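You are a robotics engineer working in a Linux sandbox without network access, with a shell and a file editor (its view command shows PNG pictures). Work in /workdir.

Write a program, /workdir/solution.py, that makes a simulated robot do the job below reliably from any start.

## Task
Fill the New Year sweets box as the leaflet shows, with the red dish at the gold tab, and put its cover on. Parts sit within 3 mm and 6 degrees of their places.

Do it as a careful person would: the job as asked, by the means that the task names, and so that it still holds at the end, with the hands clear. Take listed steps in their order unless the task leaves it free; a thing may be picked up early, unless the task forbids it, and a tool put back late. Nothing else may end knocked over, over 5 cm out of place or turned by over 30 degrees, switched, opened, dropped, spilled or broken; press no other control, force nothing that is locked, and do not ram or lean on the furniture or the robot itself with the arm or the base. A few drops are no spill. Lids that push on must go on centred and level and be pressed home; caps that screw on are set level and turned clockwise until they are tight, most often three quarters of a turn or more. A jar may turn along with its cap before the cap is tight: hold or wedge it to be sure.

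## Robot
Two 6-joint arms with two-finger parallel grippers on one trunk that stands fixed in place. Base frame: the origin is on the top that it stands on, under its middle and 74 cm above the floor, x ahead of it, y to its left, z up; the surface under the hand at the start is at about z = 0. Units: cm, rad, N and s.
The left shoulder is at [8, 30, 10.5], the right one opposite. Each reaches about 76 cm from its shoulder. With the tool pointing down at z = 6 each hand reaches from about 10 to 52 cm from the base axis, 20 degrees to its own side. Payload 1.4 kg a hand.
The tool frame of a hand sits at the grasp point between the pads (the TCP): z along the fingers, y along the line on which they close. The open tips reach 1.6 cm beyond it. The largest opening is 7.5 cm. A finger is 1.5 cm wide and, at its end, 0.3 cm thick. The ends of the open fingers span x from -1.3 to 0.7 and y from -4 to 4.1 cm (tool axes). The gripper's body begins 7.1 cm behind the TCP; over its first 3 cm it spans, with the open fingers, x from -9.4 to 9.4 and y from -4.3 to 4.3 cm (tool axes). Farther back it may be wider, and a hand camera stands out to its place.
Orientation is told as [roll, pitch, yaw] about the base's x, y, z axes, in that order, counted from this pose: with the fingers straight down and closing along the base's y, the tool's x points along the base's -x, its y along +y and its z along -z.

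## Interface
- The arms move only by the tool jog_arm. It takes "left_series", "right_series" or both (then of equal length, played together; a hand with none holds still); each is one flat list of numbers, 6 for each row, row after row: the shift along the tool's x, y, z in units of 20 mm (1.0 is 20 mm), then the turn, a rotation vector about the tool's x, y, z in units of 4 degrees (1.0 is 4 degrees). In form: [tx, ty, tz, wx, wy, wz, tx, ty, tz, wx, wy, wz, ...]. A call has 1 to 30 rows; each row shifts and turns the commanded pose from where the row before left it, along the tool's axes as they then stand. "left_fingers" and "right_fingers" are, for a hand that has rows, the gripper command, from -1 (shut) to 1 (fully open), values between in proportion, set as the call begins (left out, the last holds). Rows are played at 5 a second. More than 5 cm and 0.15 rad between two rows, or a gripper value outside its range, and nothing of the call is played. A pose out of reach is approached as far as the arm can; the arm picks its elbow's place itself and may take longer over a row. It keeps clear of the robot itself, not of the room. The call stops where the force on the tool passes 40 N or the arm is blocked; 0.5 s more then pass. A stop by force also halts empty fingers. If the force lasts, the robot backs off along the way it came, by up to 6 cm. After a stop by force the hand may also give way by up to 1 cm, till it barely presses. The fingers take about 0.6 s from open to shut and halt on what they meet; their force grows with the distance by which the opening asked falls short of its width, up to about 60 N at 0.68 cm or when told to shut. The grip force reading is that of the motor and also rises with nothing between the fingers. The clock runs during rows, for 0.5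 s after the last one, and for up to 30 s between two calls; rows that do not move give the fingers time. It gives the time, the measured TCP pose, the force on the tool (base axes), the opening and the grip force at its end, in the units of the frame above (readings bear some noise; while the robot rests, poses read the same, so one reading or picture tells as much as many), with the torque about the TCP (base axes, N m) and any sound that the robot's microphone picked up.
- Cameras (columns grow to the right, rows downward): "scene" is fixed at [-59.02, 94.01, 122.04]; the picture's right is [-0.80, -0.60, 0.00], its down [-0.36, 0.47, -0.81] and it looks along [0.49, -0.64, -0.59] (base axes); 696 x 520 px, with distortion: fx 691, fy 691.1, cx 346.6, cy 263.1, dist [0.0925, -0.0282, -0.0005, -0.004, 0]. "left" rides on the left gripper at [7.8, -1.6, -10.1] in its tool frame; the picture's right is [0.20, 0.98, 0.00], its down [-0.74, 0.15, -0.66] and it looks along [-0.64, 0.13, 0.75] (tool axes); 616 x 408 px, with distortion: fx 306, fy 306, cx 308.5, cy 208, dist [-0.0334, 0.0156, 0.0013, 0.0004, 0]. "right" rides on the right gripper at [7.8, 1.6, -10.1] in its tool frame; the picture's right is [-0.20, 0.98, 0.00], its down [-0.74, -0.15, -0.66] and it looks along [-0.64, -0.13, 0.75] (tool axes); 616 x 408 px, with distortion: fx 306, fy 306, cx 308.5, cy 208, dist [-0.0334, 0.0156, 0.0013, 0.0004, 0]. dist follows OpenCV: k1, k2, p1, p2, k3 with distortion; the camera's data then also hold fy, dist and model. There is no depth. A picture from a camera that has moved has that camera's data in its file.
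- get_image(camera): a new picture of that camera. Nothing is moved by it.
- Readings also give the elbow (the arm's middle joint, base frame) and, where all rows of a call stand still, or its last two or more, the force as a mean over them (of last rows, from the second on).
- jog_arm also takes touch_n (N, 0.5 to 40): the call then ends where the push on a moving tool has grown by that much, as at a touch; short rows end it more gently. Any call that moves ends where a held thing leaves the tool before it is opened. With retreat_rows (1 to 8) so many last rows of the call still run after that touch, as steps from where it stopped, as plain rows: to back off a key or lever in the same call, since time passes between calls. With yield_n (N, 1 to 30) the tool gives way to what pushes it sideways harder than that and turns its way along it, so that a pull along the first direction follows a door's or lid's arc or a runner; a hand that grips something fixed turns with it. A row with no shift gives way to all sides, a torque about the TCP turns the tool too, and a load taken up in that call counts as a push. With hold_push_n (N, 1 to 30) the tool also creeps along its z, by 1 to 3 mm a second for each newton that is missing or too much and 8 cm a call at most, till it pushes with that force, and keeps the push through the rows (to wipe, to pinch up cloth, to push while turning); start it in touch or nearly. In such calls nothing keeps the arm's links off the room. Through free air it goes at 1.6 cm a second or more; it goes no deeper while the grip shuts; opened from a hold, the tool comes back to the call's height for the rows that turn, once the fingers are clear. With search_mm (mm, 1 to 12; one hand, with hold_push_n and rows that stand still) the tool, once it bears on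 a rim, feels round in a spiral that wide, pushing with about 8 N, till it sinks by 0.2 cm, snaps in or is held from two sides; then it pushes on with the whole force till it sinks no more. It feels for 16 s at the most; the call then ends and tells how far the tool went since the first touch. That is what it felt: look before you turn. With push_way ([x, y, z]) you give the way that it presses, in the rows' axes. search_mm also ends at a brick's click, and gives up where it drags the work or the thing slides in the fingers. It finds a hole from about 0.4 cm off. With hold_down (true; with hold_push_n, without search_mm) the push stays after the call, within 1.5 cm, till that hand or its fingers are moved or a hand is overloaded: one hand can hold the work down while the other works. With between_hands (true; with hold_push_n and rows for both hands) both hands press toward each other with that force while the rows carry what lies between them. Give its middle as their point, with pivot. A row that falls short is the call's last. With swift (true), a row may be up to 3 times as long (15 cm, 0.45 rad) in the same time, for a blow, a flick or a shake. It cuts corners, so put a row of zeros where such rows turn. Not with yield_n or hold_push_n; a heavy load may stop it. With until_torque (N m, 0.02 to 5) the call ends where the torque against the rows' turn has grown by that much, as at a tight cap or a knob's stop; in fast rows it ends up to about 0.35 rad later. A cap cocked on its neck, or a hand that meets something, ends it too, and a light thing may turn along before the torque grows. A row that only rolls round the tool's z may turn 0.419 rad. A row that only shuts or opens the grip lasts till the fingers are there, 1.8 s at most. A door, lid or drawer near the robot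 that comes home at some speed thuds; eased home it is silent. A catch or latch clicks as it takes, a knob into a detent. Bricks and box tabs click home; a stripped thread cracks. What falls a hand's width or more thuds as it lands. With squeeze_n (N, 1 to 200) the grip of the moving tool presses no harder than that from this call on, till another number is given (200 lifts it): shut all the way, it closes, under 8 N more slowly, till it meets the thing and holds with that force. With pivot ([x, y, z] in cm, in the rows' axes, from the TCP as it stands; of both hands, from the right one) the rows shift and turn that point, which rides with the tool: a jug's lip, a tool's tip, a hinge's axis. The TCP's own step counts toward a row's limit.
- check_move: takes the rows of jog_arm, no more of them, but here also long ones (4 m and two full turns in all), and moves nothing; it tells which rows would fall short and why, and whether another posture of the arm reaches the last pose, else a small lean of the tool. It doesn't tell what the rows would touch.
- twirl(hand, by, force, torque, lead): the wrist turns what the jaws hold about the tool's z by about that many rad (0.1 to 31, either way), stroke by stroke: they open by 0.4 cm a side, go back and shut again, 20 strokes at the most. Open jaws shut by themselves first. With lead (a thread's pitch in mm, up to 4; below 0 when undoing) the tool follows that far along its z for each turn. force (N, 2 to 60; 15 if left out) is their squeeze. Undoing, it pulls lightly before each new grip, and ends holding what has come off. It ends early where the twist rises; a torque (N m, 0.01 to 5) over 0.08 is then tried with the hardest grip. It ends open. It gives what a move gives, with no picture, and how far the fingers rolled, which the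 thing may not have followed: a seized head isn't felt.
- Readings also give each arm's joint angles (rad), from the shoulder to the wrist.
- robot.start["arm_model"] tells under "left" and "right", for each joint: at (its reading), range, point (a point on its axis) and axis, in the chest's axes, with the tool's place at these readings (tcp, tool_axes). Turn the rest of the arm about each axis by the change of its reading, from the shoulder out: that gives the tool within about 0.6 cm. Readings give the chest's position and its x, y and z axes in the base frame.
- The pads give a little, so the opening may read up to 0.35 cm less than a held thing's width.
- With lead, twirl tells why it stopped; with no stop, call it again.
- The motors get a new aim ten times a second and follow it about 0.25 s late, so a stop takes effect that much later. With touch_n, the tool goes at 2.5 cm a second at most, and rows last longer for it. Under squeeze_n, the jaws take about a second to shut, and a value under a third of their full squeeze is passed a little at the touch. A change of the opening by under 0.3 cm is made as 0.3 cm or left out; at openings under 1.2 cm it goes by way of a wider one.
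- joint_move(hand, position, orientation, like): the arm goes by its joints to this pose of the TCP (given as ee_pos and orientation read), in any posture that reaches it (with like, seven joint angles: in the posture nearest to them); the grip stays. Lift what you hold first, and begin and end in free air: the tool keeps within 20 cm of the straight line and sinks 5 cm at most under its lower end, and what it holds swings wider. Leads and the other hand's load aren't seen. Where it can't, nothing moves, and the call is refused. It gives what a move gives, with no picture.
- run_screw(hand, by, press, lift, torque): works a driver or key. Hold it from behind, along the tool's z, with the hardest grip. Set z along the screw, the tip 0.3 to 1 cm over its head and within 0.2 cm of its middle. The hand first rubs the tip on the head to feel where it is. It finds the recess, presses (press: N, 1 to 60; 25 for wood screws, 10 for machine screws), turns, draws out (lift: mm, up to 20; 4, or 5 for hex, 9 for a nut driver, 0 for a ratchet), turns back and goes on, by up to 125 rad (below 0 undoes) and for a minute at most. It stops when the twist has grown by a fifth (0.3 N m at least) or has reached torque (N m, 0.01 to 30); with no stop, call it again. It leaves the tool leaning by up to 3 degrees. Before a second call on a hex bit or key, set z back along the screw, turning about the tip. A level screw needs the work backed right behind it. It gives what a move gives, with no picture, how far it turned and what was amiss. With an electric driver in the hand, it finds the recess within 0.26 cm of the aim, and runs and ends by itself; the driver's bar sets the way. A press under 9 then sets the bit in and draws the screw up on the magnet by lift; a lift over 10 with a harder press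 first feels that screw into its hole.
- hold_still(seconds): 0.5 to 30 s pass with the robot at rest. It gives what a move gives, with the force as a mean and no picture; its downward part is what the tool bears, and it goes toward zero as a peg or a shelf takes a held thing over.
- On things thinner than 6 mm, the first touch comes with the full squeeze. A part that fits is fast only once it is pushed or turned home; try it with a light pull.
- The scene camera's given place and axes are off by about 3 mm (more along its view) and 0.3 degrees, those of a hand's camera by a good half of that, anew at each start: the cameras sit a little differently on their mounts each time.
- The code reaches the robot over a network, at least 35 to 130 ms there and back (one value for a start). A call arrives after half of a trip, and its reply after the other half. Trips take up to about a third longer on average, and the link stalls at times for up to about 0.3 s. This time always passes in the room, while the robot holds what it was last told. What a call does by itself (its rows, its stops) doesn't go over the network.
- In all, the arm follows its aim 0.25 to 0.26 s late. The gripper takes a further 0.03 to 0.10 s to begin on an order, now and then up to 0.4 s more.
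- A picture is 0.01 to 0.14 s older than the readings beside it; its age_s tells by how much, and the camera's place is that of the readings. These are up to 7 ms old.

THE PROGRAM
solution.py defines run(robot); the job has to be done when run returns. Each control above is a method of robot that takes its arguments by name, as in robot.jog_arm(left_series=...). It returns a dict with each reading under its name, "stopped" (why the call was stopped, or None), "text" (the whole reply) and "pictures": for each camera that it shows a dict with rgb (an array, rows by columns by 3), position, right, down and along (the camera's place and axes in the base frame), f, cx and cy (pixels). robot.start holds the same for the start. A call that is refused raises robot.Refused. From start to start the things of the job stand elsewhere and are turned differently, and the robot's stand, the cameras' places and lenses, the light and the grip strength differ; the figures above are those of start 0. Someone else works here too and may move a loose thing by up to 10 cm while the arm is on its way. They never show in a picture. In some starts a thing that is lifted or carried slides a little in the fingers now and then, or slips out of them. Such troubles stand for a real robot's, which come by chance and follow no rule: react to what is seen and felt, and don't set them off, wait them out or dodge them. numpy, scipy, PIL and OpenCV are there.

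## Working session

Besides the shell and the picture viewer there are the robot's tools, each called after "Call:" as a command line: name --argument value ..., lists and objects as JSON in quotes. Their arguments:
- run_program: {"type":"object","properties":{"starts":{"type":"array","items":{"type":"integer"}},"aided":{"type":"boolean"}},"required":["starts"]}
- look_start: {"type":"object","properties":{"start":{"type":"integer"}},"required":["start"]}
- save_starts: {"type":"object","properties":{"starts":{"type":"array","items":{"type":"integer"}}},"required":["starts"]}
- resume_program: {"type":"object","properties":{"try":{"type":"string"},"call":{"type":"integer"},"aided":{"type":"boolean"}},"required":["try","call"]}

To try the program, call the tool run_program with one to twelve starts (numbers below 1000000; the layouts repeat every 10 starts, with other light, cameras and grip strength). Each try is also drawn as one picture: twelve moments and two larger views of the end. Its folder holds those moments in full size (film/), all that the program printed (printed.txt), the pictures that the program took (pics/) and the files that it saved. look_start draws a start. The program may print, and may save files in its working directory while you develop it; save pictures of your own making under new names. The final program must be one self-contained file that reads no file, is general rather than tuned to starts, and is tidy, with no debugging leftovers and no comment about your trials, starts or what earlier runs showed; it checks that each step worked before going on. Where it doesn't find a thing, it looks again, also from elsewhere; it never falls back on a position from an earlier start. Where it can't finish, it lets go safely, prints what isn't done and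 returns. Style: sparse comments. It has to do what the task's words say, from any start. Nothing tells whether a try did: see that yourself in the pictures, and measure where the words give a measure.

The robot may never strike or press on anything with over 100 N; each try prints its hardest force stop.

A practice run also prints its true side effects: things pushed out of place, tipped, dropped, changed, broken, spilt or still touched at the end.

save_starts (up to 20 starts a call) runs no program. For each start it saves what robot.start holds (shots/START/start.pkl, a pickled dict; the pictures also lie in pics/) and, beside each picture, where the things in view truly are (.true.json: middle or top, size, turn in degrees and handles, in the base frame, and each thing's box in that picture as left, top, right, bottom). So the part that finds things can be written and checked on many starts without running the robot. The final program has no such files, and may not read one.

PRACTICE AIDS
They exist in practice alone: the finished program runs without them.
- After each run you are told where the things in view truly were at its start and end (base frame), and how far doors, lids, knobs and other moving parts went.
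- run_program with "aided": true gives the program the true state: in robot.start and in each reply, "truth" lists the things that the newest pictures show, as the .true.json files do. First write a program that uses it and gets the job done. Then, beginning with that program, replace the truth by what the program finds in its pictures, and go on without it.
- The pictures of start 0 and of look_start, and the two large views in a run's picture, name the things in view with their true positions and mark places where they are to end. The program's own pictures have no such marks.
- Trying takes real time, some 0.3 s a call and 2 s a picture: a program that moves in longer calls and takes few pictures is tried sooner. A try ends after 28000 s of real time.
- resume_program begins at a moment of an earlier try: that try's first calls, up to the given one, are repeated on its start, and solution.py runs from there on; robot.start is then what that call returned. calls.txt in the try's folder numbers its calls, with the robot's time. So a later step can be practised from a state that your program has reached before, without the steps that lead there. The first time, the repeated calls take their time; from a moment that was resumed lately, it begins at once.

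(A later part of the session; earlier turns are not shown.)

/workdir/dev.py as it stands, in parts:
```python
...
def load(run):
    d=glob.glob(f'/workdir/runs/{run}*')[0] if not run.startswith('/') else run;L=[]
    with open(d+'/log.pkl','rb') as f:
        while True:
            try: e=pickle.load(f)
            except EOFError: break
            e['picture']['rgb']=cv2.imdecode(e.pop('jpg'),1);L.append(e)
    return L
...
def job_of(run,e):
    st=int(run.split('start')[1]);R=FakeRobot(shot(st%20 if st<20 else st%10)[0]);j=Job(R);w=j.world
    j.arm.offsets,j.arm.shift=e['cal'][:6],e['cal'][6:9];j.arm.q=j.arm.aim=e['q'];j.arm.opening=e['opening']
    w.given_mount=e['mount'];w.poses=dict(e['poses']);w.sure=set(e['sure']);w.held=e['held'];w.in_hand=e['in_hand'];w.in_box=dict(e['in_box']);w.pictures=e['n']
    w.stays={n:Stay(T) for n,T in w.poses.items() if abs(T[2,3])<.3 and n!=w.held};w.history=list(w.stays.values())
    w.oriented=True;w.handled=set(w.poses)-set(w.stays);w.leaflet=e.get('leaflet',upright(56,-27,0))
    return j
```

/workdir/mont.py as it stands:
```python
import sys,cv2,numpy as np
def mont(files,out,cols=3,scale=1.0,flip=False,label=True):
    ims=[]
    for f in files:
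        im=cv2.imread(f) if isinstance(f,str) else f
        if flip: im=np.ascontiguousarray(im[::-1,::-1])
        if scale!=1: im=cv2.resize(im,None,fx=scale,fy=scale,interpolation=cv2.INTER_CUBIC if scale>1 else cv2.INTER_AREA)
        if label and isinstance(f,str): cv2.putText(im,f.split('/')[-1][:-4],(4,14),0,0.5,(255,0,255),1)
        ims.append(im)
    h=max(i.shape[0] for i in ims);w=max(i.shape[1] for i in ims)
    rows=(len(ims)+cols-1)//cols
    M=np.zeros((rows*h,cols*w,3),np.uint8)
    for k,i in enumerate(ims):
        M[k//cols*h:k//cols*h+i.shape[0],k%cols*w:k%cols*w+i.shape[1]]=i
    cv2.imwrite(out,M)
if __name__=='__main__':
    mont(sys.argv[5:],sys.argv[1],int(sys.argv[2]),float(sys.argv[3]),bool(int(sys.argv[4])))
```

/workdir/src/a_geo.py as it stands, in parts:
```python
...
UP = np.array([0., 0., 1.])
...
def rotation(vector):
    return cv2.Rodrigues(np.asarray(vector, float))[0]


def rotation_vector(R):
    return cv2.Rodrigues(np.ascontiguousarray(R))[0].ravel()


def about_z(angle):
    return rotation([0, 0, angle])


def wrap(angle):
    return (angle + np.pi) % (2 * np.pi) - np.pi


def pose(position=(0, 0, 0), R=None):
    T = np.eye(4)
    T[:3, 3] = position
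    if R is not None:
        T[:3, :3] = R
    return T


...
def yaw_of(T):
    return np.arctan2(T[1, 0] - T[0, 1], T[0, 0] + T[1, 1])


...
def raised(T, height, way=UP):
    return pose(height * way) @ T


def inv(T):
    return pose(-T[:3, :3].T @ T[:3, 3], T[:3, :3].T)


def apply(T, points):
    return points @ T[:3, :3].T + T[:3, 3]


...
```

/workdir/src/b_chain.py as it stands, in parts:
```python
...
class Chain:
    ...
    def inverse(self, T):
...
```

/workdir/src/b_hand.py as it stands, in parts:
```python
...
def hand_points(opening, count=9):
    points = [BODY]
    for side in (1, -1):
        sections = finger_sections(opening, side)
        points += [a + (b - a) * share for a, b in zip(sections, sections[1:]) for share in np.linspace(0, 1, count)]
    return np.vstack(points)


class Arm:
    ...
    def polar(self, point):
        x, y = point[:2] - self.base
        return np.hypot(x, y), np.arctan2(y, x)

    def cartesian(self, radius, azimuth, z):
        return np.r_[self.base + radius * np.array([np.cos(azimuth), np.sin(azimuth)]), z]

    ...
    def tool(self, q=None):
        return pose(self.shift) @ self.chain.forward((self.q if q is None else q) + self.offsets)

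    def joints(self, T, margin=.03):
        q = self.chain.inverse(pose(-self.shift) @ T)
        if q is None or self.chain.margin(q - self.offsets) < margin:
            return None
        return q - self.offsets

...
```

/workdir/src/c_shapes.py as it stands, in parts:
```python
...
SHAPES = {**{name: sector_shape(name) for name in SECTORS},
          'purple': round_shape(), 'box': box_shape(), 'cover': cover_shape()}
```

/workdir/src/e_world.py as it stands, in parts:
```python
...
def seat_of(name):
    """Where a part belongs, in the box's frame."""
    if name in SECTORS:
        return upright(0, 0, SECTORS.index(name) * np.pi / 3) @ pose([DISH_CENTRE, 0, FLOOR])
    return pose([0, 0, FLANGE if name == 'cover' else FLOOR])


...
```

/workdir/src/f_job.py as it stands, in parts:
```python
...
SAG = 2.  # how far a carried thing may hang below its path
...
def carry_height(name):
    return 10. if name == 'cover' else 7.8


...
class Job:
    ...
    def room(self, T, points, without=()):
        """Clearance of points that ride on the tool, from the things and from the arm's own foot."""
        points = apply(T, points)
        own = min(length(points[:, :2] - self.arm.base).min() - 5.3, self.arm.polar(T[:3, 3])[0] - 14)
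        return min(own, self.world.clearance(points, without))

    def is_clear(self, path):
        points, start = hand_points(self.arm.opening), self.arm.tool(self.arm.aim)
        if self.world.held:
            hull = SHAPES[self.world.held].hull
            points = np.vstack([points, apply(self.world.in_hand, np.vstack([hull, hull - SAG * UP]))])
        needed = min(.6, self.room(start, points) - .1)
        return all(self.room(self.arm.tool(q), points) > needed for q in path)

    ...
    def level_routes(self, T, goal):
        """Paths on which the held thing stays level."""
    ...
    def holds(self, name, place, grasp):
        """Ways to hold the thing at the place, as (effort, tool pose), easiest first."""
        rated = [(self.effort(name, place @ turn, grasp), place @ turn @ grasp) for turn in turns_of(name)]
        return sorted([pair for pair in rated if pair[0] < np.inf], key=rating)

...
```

```bash
cd /workdir && grep -v sought runs/041_start797017/debug.txt | cut -c1-220 | grep -v '^ *look\|^ *fit' | sed -n 1,120p
```

```text
leaflet 0.08
leaflet 0.08
tab [0. 0. 0. 0. 0. 0.]
LOOK 2 t 12.5 tcp [ 29.14 -25.59  14.47] box:0.95/256
tab [0.   0.   0.   0.99 0.   0.  ]
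LOOK 3 t 16.3 tcp [ 30.92 -27.24  14.77] box:0.83/220
LOOK 4 t 22.3 tcp [ 29.87 -22.21  14.73] box:0.81/222
LOOK 5 t 26.2 tcp [ 27.14 -26.03  13.62] box:0.93/248 green:0.74/105 purple:0.53/59
LOOK 6 t 28.9 tcp [ 21.16 -24.68  13.66] box:0.95/246 blue:0.74/132 pink:0.53/86 purple:0.56/75
LOOK 7 t 34.0 tcp [ 37.38 -60.71  13.43] red:0.68/64 yellow:0.65/103
LOOK 8 t 42.7 tcp [34.1   2.12 16.82] purple:0.79/35 cover:0.85/125
HINT white 0.56 [ 22.2  -78.75]
LOOK 10 t 53.5 tcp [ 20.4  -72.9   13.77] red:0.85/128
LOOK 11 t 56.8 tcp [ 18.65 -75.    13.2 ] red:0.69/103 yellow:0.69/122
LOOK 12 t 62.2 tcp [ 22.64 -73.32  13.16] red:0.51/92
LOOK 13 t 69.0 tcp [ 21.45 -77.95  11.37] red:0.70/96 pink:0.54/60
LOOK 14 t 78.0 tcp [ 22.65 -76.88  10.45] red:0.75/76 white:0.73/113
cal [ 0.01  0.96 -1.58  1.91  0.88  5.37] [ 0.54 -0.87 -0.35] [-0.01 -0.08 -0.09] [-0.19  0.06  0.06]
green [ 45.64 -47.82] -0.37
blue [ 20.47 -46.69] -9.26
yellow [ 41.39 -65.55] 2.2
pink [ 31.11 -50.88] -1.46
purple [ 50.55 -13.27] -96.28
box [ 31.48 -24.89] 178.78
cover [38.62  9.15] -73.87
red [ 22.75 -75.9 ] 76.31
white [ 11.1  -61.21] 70.45
STATE red clock 78.0 pictures 12
plan red 67 direct 4.39
LOOK 15 t 83.7 tcp [ 18.92 -76.33   8.31] red:0.75/105
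pick red [ 0.16  0.03  0.1  -0.    0.01  0.01] grasp [-1.34  3.5   3.38] 10.0 lean 0.31
  arrive [ 1.51  1.78 -4.17] [ 3.82  8.49 -2.74  4.81  3.31  4.3 ]
  arrive [ 1.51  0.68 -1.69] [ 6.48 14.16 -7.83  9.06  3.81  5.38]
  lower 1.12 [-0.75  0.51 -0.54] [0.1, -1.6, 0.3] 2.04
  lower 0.0 [-0.14 -0.82  1.19] [0.4, -0.7, 1.3] 2.04
gripped 0.27 50.4 [0.1, -1.8, 0.9] [-0.54 -0.92  1.18]
  follow red ['0.73/91']
LOOK 16 t 94.2 tcp [ 18.96 -76.18  10.35] red:0.73/91
in hand [-0.9   0.02  1.4 ] [-0.37  0.57  0.16] 0.27
NO ROUTE [ 24.52 -28.21  11.17]
NO ROUTE [ 24.52 -28.21  11.17]
NO ROUTE [ 24.52 -28.21   9.67]
TROUBLE red there is no way to carry it
  follow red ['0.72/90']
LOOK 17 t 97.0 tcp [ 18.57 -75.53   8.68] red:0.72/90
  arrive [-0.71  0.57 -5.09] [ 7.14 21.23 -4.2   7.31  9.47  4.6 ]
  lower 0.6 [-1.4   0.15 -0.66] [0.9, -0.5, -1.4] 0.27
  lower 0.0 [-1.4  -0.36  4.98] [0.9, -1.0, 0.7] 0.27
  lower 0 [-1.39  0.12  4.59] [1.1, -2.6, 1.9] 0.27
LOOK 18 t 106.3 tcp [ 18.18 -75.73   8.8 ] red:0.72/102
LOOK 19 t 107.9 tcp [ 20.74 -73.39  11.  ] red:0.71/108
inspected set()
plan red 71 direct 3.66
LOOK 20 t 110.0 tcp [ 18.28 -75.6    8.36] red:0.75/107
pick red [-0.13  0.07  0.08  0.    0.   -0.  ] grasp [-1.34  3.5   3.38] 10.0 lean 0.27
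  arrive [ 0.82 -0.57  0.21] [ 4.31 11.15  0.21  4.64  8.25  4.99]
  lower 1.21 [ 0.73 -0.98  4.6 ] [0.1, -2.0, 0.0] 1.96
  lower 0.0 [ 0.63 -1.07  6.29] [-0.1, -1.5, 0.4] 1.96
  lower 0 [-0.07 -1.35  4.29] [0.9, -1.3, 0.3] 1.96
  lower 0 [ 0.01 -0.93  2.19] [-0.3, 0.6, 0.6] 1.96
gripped 0.25 50.9 [0.2, 1.3, 1.8] [ 0.02 -0.83  2.2 ]
  follow red ['0.66/83']
LOOK 21 t 120.9 tcp [ 18.14 -75.64  11.31] red:0.66/83
in hand [-0.16  0.33  0.17] [-0.13  0.16  0.  ] 0.25
NO ROUTE [ 24.59 -28.16  11.39]
NO ROUTE [ 24.59 -28.16  11.39]
NO ROUTE [ 24.59 -28.16   9.89]
TROUBLE red there is no way to carry it
  follow red ['0.65/82', '0.61/78', '0.65/82']
LOOK 22 t 123.4 tcp [ 18.3  -75.68  11.38] red:0.65/82
  arrive [ -1.14   2.24 -10.68] [  3.9   14.33 -10.15  13.09   9.05   5.01]
  lower 0.0 [-0.52  1.55  4.07] [0.4, -1.9, 2.1] 0.25
LOOK 23 t 130.9 tcp [ 18.41 -75.68   9.18] red:0.77/102
LOOK 24 t 132.4 tcp [ 20.82 -73.18  10.15] red:0.68/101
inspected set()
plan red 69 direct 3.63
LOOK 25 t 134.4 tcp [ 18.56 -75.38   8.4 ] red:0.76/110
pick red [-0.07  0.12  0.06  0.    0.   -0.  ] grasp [-1.34  3.5   3.38] 10.0 lean 0.24
  arrive [ 1.47 -0.58 -0.78] [ 4.45 15.45 -9.81  9.7   5.14  5.71]
  arrive [ 0.27 -0.69  2.7 ] [  4.92  14.73 -16.59  13.88   6.32   6.37]
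  lower 1.78 [-0.71  1.15 -2.53] [0.6, -2.9, 0.7] 2.04
  lower 0.89 [-0.8   0.49 -0.24] [0.8, -1.8, -0.9] 2.04
  lower 0.0 [-0.69 -0.66  1.52] [0.4, -1.6, 0.9] 2.04
gripped 0.27 50.5 [0.4, -1.6, 0.1] [-0.88 -0.09 -0.17]
  follow red ['0.52/64', '0.67/82']
LOOK 26 t 145.4 tcp [ 18.17 -75.36  11.04] red:0.67/82
in hand [-2.02  0.02  2.69] [-0.33  0.43  0.09] 0.27
NO ROUTE [ 24.42 -28.24  11.08]
NO ROUTE [ 24.42 -28.24  11.08]
NO ROUTE [ 24.42 -28.24   9.58]
TROUBLE red there is no way to carry it
  follow red ['0.67/83']
LOOK 27 t 147.7 tcp [ 18.28 -75.46  10.96] red:0.67/83
  arrive [-0.87  1.35 -6.93] [ 4.26 21.71 -3.72  7.57  8.55  2.84]
  lower 0.5 [-0.87 -0.67 -0.32] [1.0, -1.9, -0.8] 0.27
  lower 0.0 [-0.85 -0.41  3.81] [0.6, -1.5, 0.3] 0.27
  lower 0 [-0.85 -0.42  3.6 ] [1.4, -1.5, 2.6] 0.27
LOOK 28 t 157.1 tcp [ 18.29 -75.67   8.82] red:0.72/102
LOOK 29 t 158.6 tcp [ 20.61 -73.31  10.31] red:0.71/105
inspected set()
plan red 71 direct 3.65
LOOK 30 t 160.7 tcp [ 18.48 -75.54   8.29] red:0.78/113
pick red [-0.07  0.09  0.04  0.    0.   -0.  ] grasp [-1.34  3.5   3.38] 10.0 lean 0.2
  arrive [ 2.52 -0.48  1.39] [  5.    17.25 -10.08  10.49   7.44   5.32]
  arrive [1.33 0.59 0.61] [ 7.3   7.91  4.5  -0.68  8.43  8.94]
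  lower 1.23 [-1.44 -0.45  4.12] [0.0, -1.4, 0.2] 1.96
  lower 0.0 [-0.94 -2.2   6.97] [0.3, -0.2, 0.2] 1.96
  lower 0 [-0.94 -0.6   2.02] [0.4, -0.8, 0.4] 1.96
gripped 0.27 50.7 [0.5, -2.5, 1.8] [-0.83 -0.51  0.82]
  follow red ['0.71/88']
LOOK 31 t 172.0 tcp [ 18.12 -75.55  11.22] red:0.71/88
in hand [-1.49  0.31  1.87] [-0.78  0.25  0.37] 0.27
NO ROUTE [ 24.45 -28.21  11.24]
NO ROUTE [ 24.45 -28.21  11.24]
NO ROUTE [ 24.45 -28.21   9.74]
TROUBLE red there is no way to carry it
  follow red ['0.66/81']
LOOK 32 t 174.3 tcp [ 18.15 -75.44  11.18] red:0.66/81
  arrive [ -0.31   2.14 -11.37] [ 5.21 19.24 -7.28  9.57 10.71  6.2 ]
  lower 0.0 [-0.17  1.51  3.49] [-0.6, 0.4, -0.2] 0.27
```

```bash
cd /workdir && cat src/b_hand.py src/b_chain.py dev.py src/z_debug.py
```

```text
# Sections of a finger in tool axes: z, back x, front x, thickness at the back and at the front.
FINGER = np.array([[1.6, -.5, .9, .25, .25], [-1.27, -2.75, .78, .4, .66],
                   [-5.45, -6.2, .75, .9, 2.4], [-7.1, -9.4, .75, 1.2, 2.4]])
BITE = np.array([-.1, 0, .9])
FULL_OPENING = 7.5
BODY = np.array([*itertools.product((-9.4, -4, 1.5), (-5, 0, 5), (-7.1, -10)),
                 *itertools.product((-11, -4.4, 2), (-4, 4), (-14, -19)),
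                 *itertools.product((6.8, 10), (0, 3.4), (-9, -12.5))])


def finger_sections(opening, side):
    return np.array([[[back, side * opening / 2, z], [front, side * opening / 2, z],
                      [front, side * (opening / 2 + thick), z], [back, side * (opening / 2 + thin), z]]
                     for z, back, front, thin, thick in FINGER])


def finger_tips(opening):
    sections = np.hstack([finger_sections(opening, side)[:2] for side in (1, -1)])
    return np.vstack([sections[0] + (sections[1] - sections[0]) * share for share in (0, .15, .3)])


def hand_points(opening, count=9):
    points = [BODY]
    for side in (1, -1):
        sections = finger_sections(opening, side)
        points += [a + (b - a) * share for a, b in zip(sections, sections[1:]) for share in np.linspace(0, 1, count)]
    return np.vstack(points)


class Arm:
    """Moves one arm. Joint vectors are motor readings; poses are corrected by offsets and shift."""

    def __init__(self, robot, side):
        self.robot, self.side = robot, side
        self.chain = Chain(robot.start, side)
        self.offsets, self.shift, self.lag = np.zeros(6), np.zeros(3), np.zeros(6)
        self.note(robot.start)
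        self.aim, self.gripping = self.q, False

    def note(self, reply):
        roll, pitch, yaw = reply[self.side + '_orientation']
        R = about_z(yaw) @ rotation([0, pitch, 0]) @ rotation([roll, 0, 0]) @ FINGERS_DOWN
        self.reading = pose(reply[self.side + '_ee_pos'], R)
        q = self.chain.inverse(self.reading)
        self.q = np.array(reply[self.side + '_joint angles'])[[0, 1, 3, 4, 5, 6]] if q is None else q
        self.opening, self.support = reply[self.side + '_opening'], reply[self.side + '_wrist_force'][2]
        self.reply = reply  #dbg

    @property
    def base(self):
        return self.chain.points[0][:2] + self.shift[:2]

    def polar(self, point):
        x, y = point[:2] - self.base
        return np.hypot(x, y), np.arctan2(y, x)

    def cartesian(self, radius, azimuth, z):
        return np.r_[self.base + radius * np.array([np.cos(azimuth), np.sin(azimuth)]), z]

    def inward(self, T):
        return -about_z(self.polar(T[:3, 3])[1])[:, 0]

    def tool(self, q=None):
        return pose(self.shift) @ self.chain.forward((self.q if q is None else q) + self.offsets)

    def joints(self, T, margin=.03):
        q = self.chain.inverse(pose(-self.shift) @ T)
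        if q is None or self.chain.margin(q - self.offsets) < margin:
            return None
        return q - self.offsets

    def series(self, path, start):
        poses = [self.chain.forward(q) for q in [start, *path]]
        steps = np.array([difference(a, b) for a, b in zip(poses, poses[1:])])
        return {self.side + '_series': (steps / ([2] * 3 + [np.radians(4)] * 3)).ravel().tolist()}

    def can_follow(self, path):
        coarse = path[::-1][::len(path) // 30 + 1][::-1]
        return 'every row is in reach' in self.robot.check_move(**self.series(coarse, self.aim))

    def play(self, path, pace=3., **options):
        """Follows the joint vectors and comes to rest. Returns False if the arm was stopped or fell short."""
        rows = []
        for a, b in zip([self.aim, *path], path):
            step = difference(self.chain.forward(a), self.chain.forward(b))
            count = int(max(length(step[:3]) / pace, length(step[3:]) / .125, np.abs(b - a).max() / .125)) + 1
            rows += [a + (b - a) * (i + 1) / count for i in range(count)]
        rows.append(rows[-1])
        for first in range(0, len(rows), 30):
            part = rows[first:first + 30]
            reply = self.robot.jog_arm(**self.series(part, self.aim), **options)
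            self.note(reply)
            stopped = reply['stopped'] or any('out of reach' in key for key in reply)
            self.aim = self.q if stopped else part[-1]
            if stopped: debug('STOP', reply['stopped'], [(k, reply[k]) for k in reply if 'reach' in k], self.tool()[:3, 3], self.opening)  #dbg
            if self.gripping and (self.opening < .08 or 'left the tool' in (reply['stopped'] or '')):
                raise Slipped('it has slipped out of the fingers')
            if stopped:
                return False
        return True

    def grip(self, opening):
        self.gripping = False
        if abs(opening - self.opening) > .15:
            self.play([self.aim] * 4, **{self.side + '_fingers': 2 * opening / FULL_OPENING - 1})
        self.gripping = opening == 0

    def reach(self, T):
        q = self.joints(T, .005)
        if q is None:
            raise Trouble('a pose is out of reach')
        return q

    def arrive(self, T, tolerance=.08, tries=4):
        """Comes down on T, every joint always from the same side, so that friction's lag repeats and is learnt."""
        q = self.reach(T)
        run_up = self.reach(raised(T, .8)) - q
        run_up[1:4] = np.sign(run_up[1:4]) * np.maximum(np.abs(run_up[1:4]), .018)
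        run_up[[0, 4, 5]] = .016
        for _ in range(tries):
            if not self.play([q + run_up - self.lag] * 2 + [q - self.lag]):
                return False
            miss = self.tool()[:3, 3] - T[:3, 3]
            self.lag = np.clip(self.lag + .75 * (self.q - q), -.06, .06)
            debug('  arrive', miss * 10, self.lag * 1e3)  #dbg
            if length(miss * [1, 1, .4]) < tolerance:
                break
        return True

    def lower(self, T, step=.8, way=UP):
        """Goes down to T in short steps, or until it bears on something. Returns how far above T the tool stayed."""
        height, in_air = (self.tool() - T)[:3, 3] @ way, self.support
        for rest in [*np.linspace(height, 0, int(abs(height) / step) + 2)[1:], 0, 0]:
            goal = raised(T, rest, way)
            q = self.reach(goal)
            free = self.play([q - self.lag], pace=.5)
            miss, bearing = (self.tool() - goal)[2, 3], self.support - in_air > 2.5
            debug('  lower', round(rest, 2), (self.tool() - goal)[:3, 3] * 10, self.reply[self.side + '_wrist_force'], self.opening)  #dbg
            if not free or miss > (.35 if bearing else 1.) or rest == 0 and (bearing or miss < .25):
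                break
            self.lag = self.lag + (.4 if rest else .7) * (self.q - q)
        return (self.tool() - T)[:3, 3] @ way

    def rise(self, height, way=UP):
        start = self.tool()
        path = [self.joints(raised(start, h, way), .005) for h in np.linspace(0, height, int(height) + 2)[1:]]
        path = list(itertools.takewhile(lambda q: q is not None, path))
        return bool(path) and self.play([q - self.lag * [1, 0, 0, 0, 1, 1] for q in path])


# ---------------------------------------------------------------- the arm

class Chain:
    """Kinematics. Joints: azimuth, shoulder, elbow, wrist pitch, wrist side tilt, roll."""

    def __init__(self, start, side):
        model, used = start['arm_model'][side], [0, 1, 3, 4, 5, 6]
        chest = np.array(start['chest position'])
        self.home = np.array(model['at'])[used]
        self.limits = np.array(model['range'])[used]
        self.points = p = np.array(model['point'])[used] + chest
        axes = np.array(model['axis'])[used]
        self.axes = a = axes / length(axes)[:, None]
        u, _, vt = np.linalg.svd(np.array(model['tool_axes']).T)
        self.tool = pose(np.array(model['tcp']) + chest, u @ vt)
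        wrist = p[5] + a[5] * ((p[4] - p[5]) @ a[5])
        self.wrist = apply(inv(self.tool), wrist)
        self.outward = np.cross(a[1], UP)
        self.links = [self.planar(v) for v in (p[1] - p[0], p[2] - p[1], p[3] - p[2], wrist - p[3])]

    def planar(self, vector):
        return complex(vector[2], vector @ self.outward)

    def frames(self, q):
        motions = [pose(p - R @ p, R) for p, R in zip(self.points, map(rotation, self.axes * (q - self.home)[:, None]))]
        return list(itertools.accumulate(motions, np.matmul))

    def forward(self, q):
        return self.frames(q)[-1] @ self.tool

    def inverse(self, T):
        wrist = apply(T, self.wrist) - self.points[0]
        azimuth = np.arctan2(wrist[1], wrist[0]) - np.arctan2(self.outward[1], self.outward[0])
        R = about_z(-azimuth) @ T[:3, :3] @ self.tool[:3, :3].T
        pitch_axis, side_axis, roll_axis = self.axes[[1, 4, 5]]
        pointing = R @ roll_axis
        handed = pitch_axis @ np.cross(side_axis, roll_axis)
        side = np.arcsin(np.clip(pitch_axis @ pointing * np.sign(handed), -1, 1))
        side -= np.arctan(pitch_axis @ roll_axis / handed)
        sideways = rotation(side_axis * side)
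        pitch = np.angle(self.planar(pointing) / self.planar(sideways @ roll_axis))
        roll = rotation_vector((rotation(pitch_axis * pitch) @ sideways).T @ R) @ roll_axis
        foot, upper, fore, hand = self.links
        span = complex(wrist[2], np.hypot(*wrist[:2])) - foot - hand * np.exp(1j * pitch)
        cosine = (abs(span) ** 2 - abs(upper) ** 2 - abs(fore) ** 2) / (2 * abs(upper) * abs(fore))
        if abs(cosine) > 1:
            return None
        bend = np.arccos(cosine)
        rise = np.angle(span) - np.angle(abs(upper) + abs(fore) * np.exp(1j * bend))
        shoulder = rise - np.angle(upper)
        elbow = rise + bend - np.angle(fore) - shoulder
        q = self.home + [azimuth * self.axes[0][2], shoulder, elbow, pitch - shoulder - elbow, side, roll]
        middle = self.limits.mean(1)
        return middle + wrap(q - middle)

    def margin(self, q):
        return min((q - self.limits[:, 0]).min(), (self.limits[:, 1] - q).min())


import pickle,json,glob,time,sys
from mont import mont
for f in sorted(glob.glob('/workdir/src/[a-y]_*.py')): exec(compile(open(f).read(),f,'exec'))
np.set_printoptions(precision=2,suppress=True,linewidth=220)
NAME={'ginger dish':'red','lotus seed dish':'green','coconut dish':'blue','melon seed dish':'yellow','kumquat dish':'white','winter melon dish':'pink','peanut dish':'purple','lacquer sweets box':'box','sweets box cover':'cover'}
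def truth_poses(things):
    if isinstance(things,dict): things=things['things']
    out={}
    for o in things:
        n=NAME.get(o['name'])
        if n: out[n]=upright(o['centre'][0],o['centre'][1],np.radians(o['yaw']+(-90 if n=='box' else 90)),o['foot_top_z'][0])
        if n=='box': out[n]=out[n]@pose([-.9,0,0])
    return out
def shot(s): return pickle.load(open(f'/workdir/shots/{s}/start.pkl','rb')),truth_poses(json.load(open(f'/workdir/shots/{s}/pics/000_scene.true.json')))
def draw(view,fits,s=2,flip=True,shade=True):
    rgb=view.picture['rgb']
    if shade: rgb=(rgb*(.6+.4*view.free[...,None])+(1-view.free[...,None])*[0,0,50]).clip(0,255).astype(np.uint8)
    im=cv2.resize(np.ascontiguousarray(rgb[...,::-1]),None,fx=s,fy=s,interpolation=cv2.INTER_CUBIC)
    for f in fits:
        if not hasattr(f,'edges'): continue
        uv=(view.pixels(apply(f.pose,f.edges['point']))+.5)*s-.5
        for p,g in zip(uv,f.agreeing): cv2.circle(im,tuple(int(x) for x in np.round(p*8)),8,(0,255,0) if g else (255,0,255),-1,cv2.LINE_AA,3)
    return np.ascontiguousarray(im[::-1,::-1]) if flip else im
def reading_pose(r,side):
    o=r[side+'_orientation'];return pose(r[side+'_ee_pos'],about_z(o[2])@rotation([0,o[1],0])@rotation([o[0],0,0])@FINGERS_DOWN)
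def debug(*a): print(*a)
def log_view(*a): pass
def load(run):
    d=glob.glob(f'/workdir/runs/{run}*')[0] if not run.startswith('/') else run;L=[]
    with open(d+'/log.pkl','rb') as f:
        while True:
            try: e=pickle.load(f)
            except EOFError: break
            e['picture']['rgb']=cv2.imdecode(e.pop('jpg'),1);L.append(e)
    return L
def view_of(e):
    v=View(e['picture'],e['camera'])
    if e['q'] is not None:
        v.free[-82:]=0
        for side in(1,-1):
            S=apply(inv(e['mount']),finger_sections(e['opening'],side))
            for a,b,m in zip(S,S[1:],(4,7,10)): v.blank(np.vstack([a,b]),m)
    return v
class FakeRobot:
    def __init__(s,start): s.start=start
    def check_move(s,**k): return 'every row is in reach'
def job_of(run,e):
    st=int(run.split('start')[1]);R=FakeRobot(shot(st%20 if st<20 else st%10)[0]);j=Job(R);w=j.world
    j.arm.offsets,j.arm.shift=e['cal'][:6],e['cal'][6:9];j.arm.q=j.arm.aim=e['q'];j.arm.opening=e['opening']
    w.given_mount=e['mount'];w.poses=dict(e['poses']);w.sure=set(e['sure']);w.held=e['held'];w.in_hand=e['in_hand'];w.in_box=dict(e['in_box']);w.pictures=e['n']
    w.stays={n:Stay(T) for n,T in w.poses.items() if abs(T[2,3])<.3 and n!=w.held};w.history=list(w.stays.values())
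    w.oriented=True;w.handled=set(w.poses)-set(w.stays);w.leaflet=e.get('leaflet',upright(56,-27,0))
    return j
import pickle, time
LOG = []
np.set_printoptions(precision=2, suppress=True, linewidth=220)
ROBOT = []
def debug(*a):
    with open('debug.txt', 'a') as f: print(*[round(float(x), 2) if isinstance(x, (float, np.floating)) else x for x in a], file=f)
def log_view(view, q, fits, w=None):
    e = dict(picture={k: v for k, v in view.picture.items() if k != 'rgb'}, camera=view.camera, q=q)
    e['jpg'] = cv2.imencode('.png', view.picture['rgb'])[1]
    e['fits'] = {n: (f.pose, f.quality, f.count, f.expected) for n, f in fits.items()}
    if w:
        e.update(opening=w.arm.opening, poses=dict(w.poses), sure=set(w.sure), held=w.held, in_hand=w.in_hand, in_box=dict(w.in_box), cal=np.r_[w.arm.offsets, w.arm.shift, w.mount_error], mount=w.mount, leaflet=w.leaflet, n=w.pictures)
        debug('LOOK', len(LOG), 't', w.arm.reply['clock'], 'tcp', w.arm.tool(q)[:3, 3], ' '.join(f'{n}:{f.quality:.2f}/{f.count:.0f}' for n, f in fits.items()))
    LOG.append(e)
    with open('log.pkl', 'ab') as f: pickle.dump(e, f)
import sys, types
def _register():
    m = types.ModuleType(__name__); m.__dict__.update(globals()); sys.modules[__name__] = m
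def save_state(job, tag):
    _register()
    robot = job.robot
    job.robot = job.arm.robot = job.world.robot = None
    pickle.dump(job, open(f'state_{tag}.pkl', 'wb'))
    job.robot = job.arm.robot = job.world.robot = robot
    debug('STATE', tag, 'clock', job.arm.reply['clock'], 'pictures', job.world.pictures)
def load_state(robot, path):
    _register()
    job = pickle.load(open(path, 'rb'))
    job.robot = job.arm.robot = job.world.robot = robot
    return job
```

```bash
cd /workdir && cat > t30.py <<'EOF'
import dev
from dev import *
dev.debug=lambda *a:None
run='041_start797017'
L=load(run); e=L[16]
j=job_of(run,e); arm=j.arm; w=j.world
print(w.held, 'q',arm.q, 'limits',arm.chain.limits.T)
seat=w.poses['box']@seat_of('red')
H=j.holds('red',seat,inv(w.in_hand))
for eff,T in H:
    T=raised(T,carry_height('red')-seat[2,3])
    goal=arm.joints(T,.005); print(eff,'goal',goal)
    start=arm.tool(arm.aim)
    turn = (goal - arm.aim) @ [1, 0, 0, 0, 0, -1]
    print('turn',turn, wrap(yaw_of(T @ inv(start)) - turn))
    n=0
    for path in j.level_routes(T,goal):
        n+=1
        print(len(path),'clear',j.is_clear(path), 'max step',max(np.abs(b-a).max() for a,b in zip(path,path[1:])))
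        points=hand_points(arm.opening); hull=SHAPES['red'].hull
        points = np.vstack([points, apply(w.in_hand, np.vstack([hull, hull - SAG * UP]))])
        print([round(j.room(arm.tool(q),points),1) for q in path])
    print(n,'routes')
    turn += wrap(yaw_of(T @ inv(start)) - turn)
    rest = rotation_vector((about_z(turn) @ start[:3, :3]).T @ T[:3, :3])
    a, b = [np.r_[arm.polar(end[:3, 3]), end[2, 3]] for end in (start, T)]
    for t in np.linspace(0,1,15):
        place = a + (b - a) * t
        R = about_z(turn * t) @ start[:3, :3] @ rotation(rest * t)
        q=arm.chain.inverse(pose(-arm.shift)@pose(arm.cartesian(*place), R))
        print(round(t,2),place,q if q is None else q-arm.offsets)
EOF
python3 t30.py
```

```text
red q [-1.3   0.92  0.54  1.48  1.56 -0.12] limits [[-2.58 -1.54  0.03 -1.54  0.03 -2.06]
 [ 3.02  2.06  3.05  1.54  3.11  2.06]]
1.2163428608684739 goal [ 0.18 -0.36  2.15  1.16  1.5  -0.41]
turn 1.7749747467047317 0.0044007715749421195
33 clear False max step 0.11648132192296856
[np.float64(4.9), np.float64(5.0), np.float64(4.5), np.float64(3.2), np.float64(2.0), np.float64(1.9), np.float64(1.9), np.float64(1.9), np.float64(2.0), np.float64(2.0), np.float64(2.0), np.float64(2.0), np.float64(2.1), np.float64(2.1), np.float64(2.1), np.float64(2.1), np.float64(2.2), np.float64(2.2), np.float64(2.2), np.float64(2.3), np.float64(2.5), np.float64(2.5), np.float64(2.5), np.float64(2.6), np.float64(2.6), np.float64(2.6), np.float64(2.6), np.float64(2.7), np.float64(2.7), np.float64(2.7), np.float64(2.2), np.float64(1.4), np.float64(0.6)]
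33 clear False max step 0.1029751875331435
[np.float64(5.2), np.float64(5.4), np.float64(4.5), np.float64(3.2), np.float64(3.1), np.float64(3.3), np.float64(3.6), np.float64(3.9), np.float64(3.9), np.float64(4.0), np.float64(4.0), np.float64(4.0), np.float64(4.1), np.float64(4.1), np.float64(4.1), np.float64(4.1), np.float64(4.2), np.float64(4.2), np.float64(4.2), np.float64(4.3), np.float64(4.3), np.float64(4.3), np.float64(4.5), np.float64(4.6), np.float64(4.4), np.float64(4.3), np.float64(4.1), np.float64(3.9), np.float64(3.7), np.float64(3.1), np.float64(2.2), np.float64(1.4), np.float64(0.6)]
33 clear False max step 0.17178104024901897
[np.float64(4.9), np.float64(5.0), np.float64(5.0), np.float64(4.3), np.float64(3.6), np.float64(1.9), np.float64(1.9), np.float64(1.9), np.float64(1.9), np.float64(2.0), np.float64(2.0), np.float64(2.0), np.float64(2.1), np.float64(2.1), np.float64(2.1), np.float64(2.1), np.float64(2.2), np.float64(2.2), np.float64(2.2), np.float64(2.2), np.float64(2.3), np.float64(2.5), np.float64(2.5), np.float64(2.3), np.float64(1.6), np.float64(1.4), np.float64(1.3), np.float64(1.2), np.float64(1.0), np.float64(0.9), np.float64(0.8), np.float64(0.7), np.float64(0.6)]
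33 clear False max step 0.0967076236212816
[np.float64(4.9), np.float64(5.0), np.float64(4.1), np.float64(2.1), np.float64(1.9), np.float64(1.9), np.float64(1.9), np.float64(1.9), np.float64(2.0), np.float64(2.0), np.float64(2.0), np.float64(2.0), np.float64(2.1), np.float64(2.1), np.float64(2.1), np.float64(2.1), np.float64(2.2), np.float64(2.2), np.float64(2.2), np.float64(2.2), np.float64(2.3), np.float64(2.4), np.float64(2.5), np.float64(2.6), np.float64(2.6), np.float64(2.6), np.float64(2.6), np.float64(2.7), np.float64(3.0), np.float64(2.8), np.float64(2.7), np.float64(2.1), np.float64(0.6)]
33 clear False max step 0.15602461792471933
[np.float64(5.3), np.float64(5.7), np.float64(5.3), np.float64(4.3), np.float64(3.7), np.float64(4.1), np.float64(4.4), np.float64(4.8), np.float64(4.9), np.float64(5.0), np.float64(5.0), np.float64(5.0), np.float64(5.1), np.float64(5.1), np.float64(5.1), np.float64(5.1), np.float64(5.2), np.float64(5.2), np.float64(5.2), np.float64(5.2), np.float64(4.9), np.float64(4.0), np.float64(3.1), np.float64(2.3), np.float64(1.6), np.float64(1.4), np.float64(1.3), np.float64(1.2), np.float64(1.0), np.float64(0.9), np.float64(0.8), np.float64(0.7), np.float64(0.6)]
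33 clear False max step 0.2145250224277201
[np.float64(4.9), np.float64(5.0), np.float64(4.0), np.float64(2.3), np.float64(1.9), np.float64(1.9), np.float64(1.9), np.float64(1.9), np.float64(1.9), np.float64(2.0), np.float64(2.0), np.float64(2.0), np.float64(2.1), np.float64(2.1), np.float64(2.1), np.float64(2.1), np.float64(2.2), np.float64(1.6), np.float64(0.7), np.float64(-0.2), np.float64(-1.1), np.float64(-2.0), np.float64(-2.8), np.float64(-3.7), np.float64(-4.2), np.float64(-3.7), np.float64(-3.1), np.float64(-2.5), np.float64(-1.9), np.float64(-1.3), np.float64(-0.7), np.float64(-0.0), np.float64(0.6)]
6 routes
0.0 [46.97 -1.3  10.33] [-1.3   0.92  0.54  1.48  1.56 -0.12]
0.07 [44.91 -1.2  10.39] [-1.2   0.75  0.85  1.34  1.55 -0.14]
0.14 [42.86 -1.1  10.45] [-1.09  0.63  1.05  1.26  1.55 -0.16]
0.21 [40.8  -0.99 10.51] [-0.99  0.53  1.2   1.21  1.54 -0.18]
0.29 [38.75 -0.89 10.57] [-0.88  0.44  1.34  1.17  1.54 -0.2 ]
0.36 [36.69 -0.79 10.63] [-0.78  0.35  1.46  1.13  1.54 -0.23]
0.43 [34.63 -0.68 10.69] [-0.67  0.27  1.56  1.11  1.53 -0.25]
0.5 [32.58 -0.58 10.75] [-0.57  0.19  1.66  1.09  1.53 -0.27]
0.57 [30.52 -0.47 10.81] [-0.46  0.11  1.75  1.08  1.52 -0.29]
0.64 [28.47 -0.37 10.87] [-0.36  0.04  1.83  1.08  1.52 -0.31]
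0.71 [26.41 -0.27 10.93] [-0.25 -0.04  1.91  1.08  1.52 -0.33]
0.79 [24.36 -0.16 10.99] [-0.15 -0.12  1.98  1.09  1.51 -0.35]
0.86 [22.3  -0.06 11.05] [-0.04 -0.2   2.04  1.11  1.51 -0.38]
0.93 [20.25  0.04 11.11] [ 0.07 -0.28  2.1   1.13  1.51 -0.39]
1.0 [18.19  0.15 11.17] [ 0.18 -0.36  2.15  1.16  1.5  -0.41]
```

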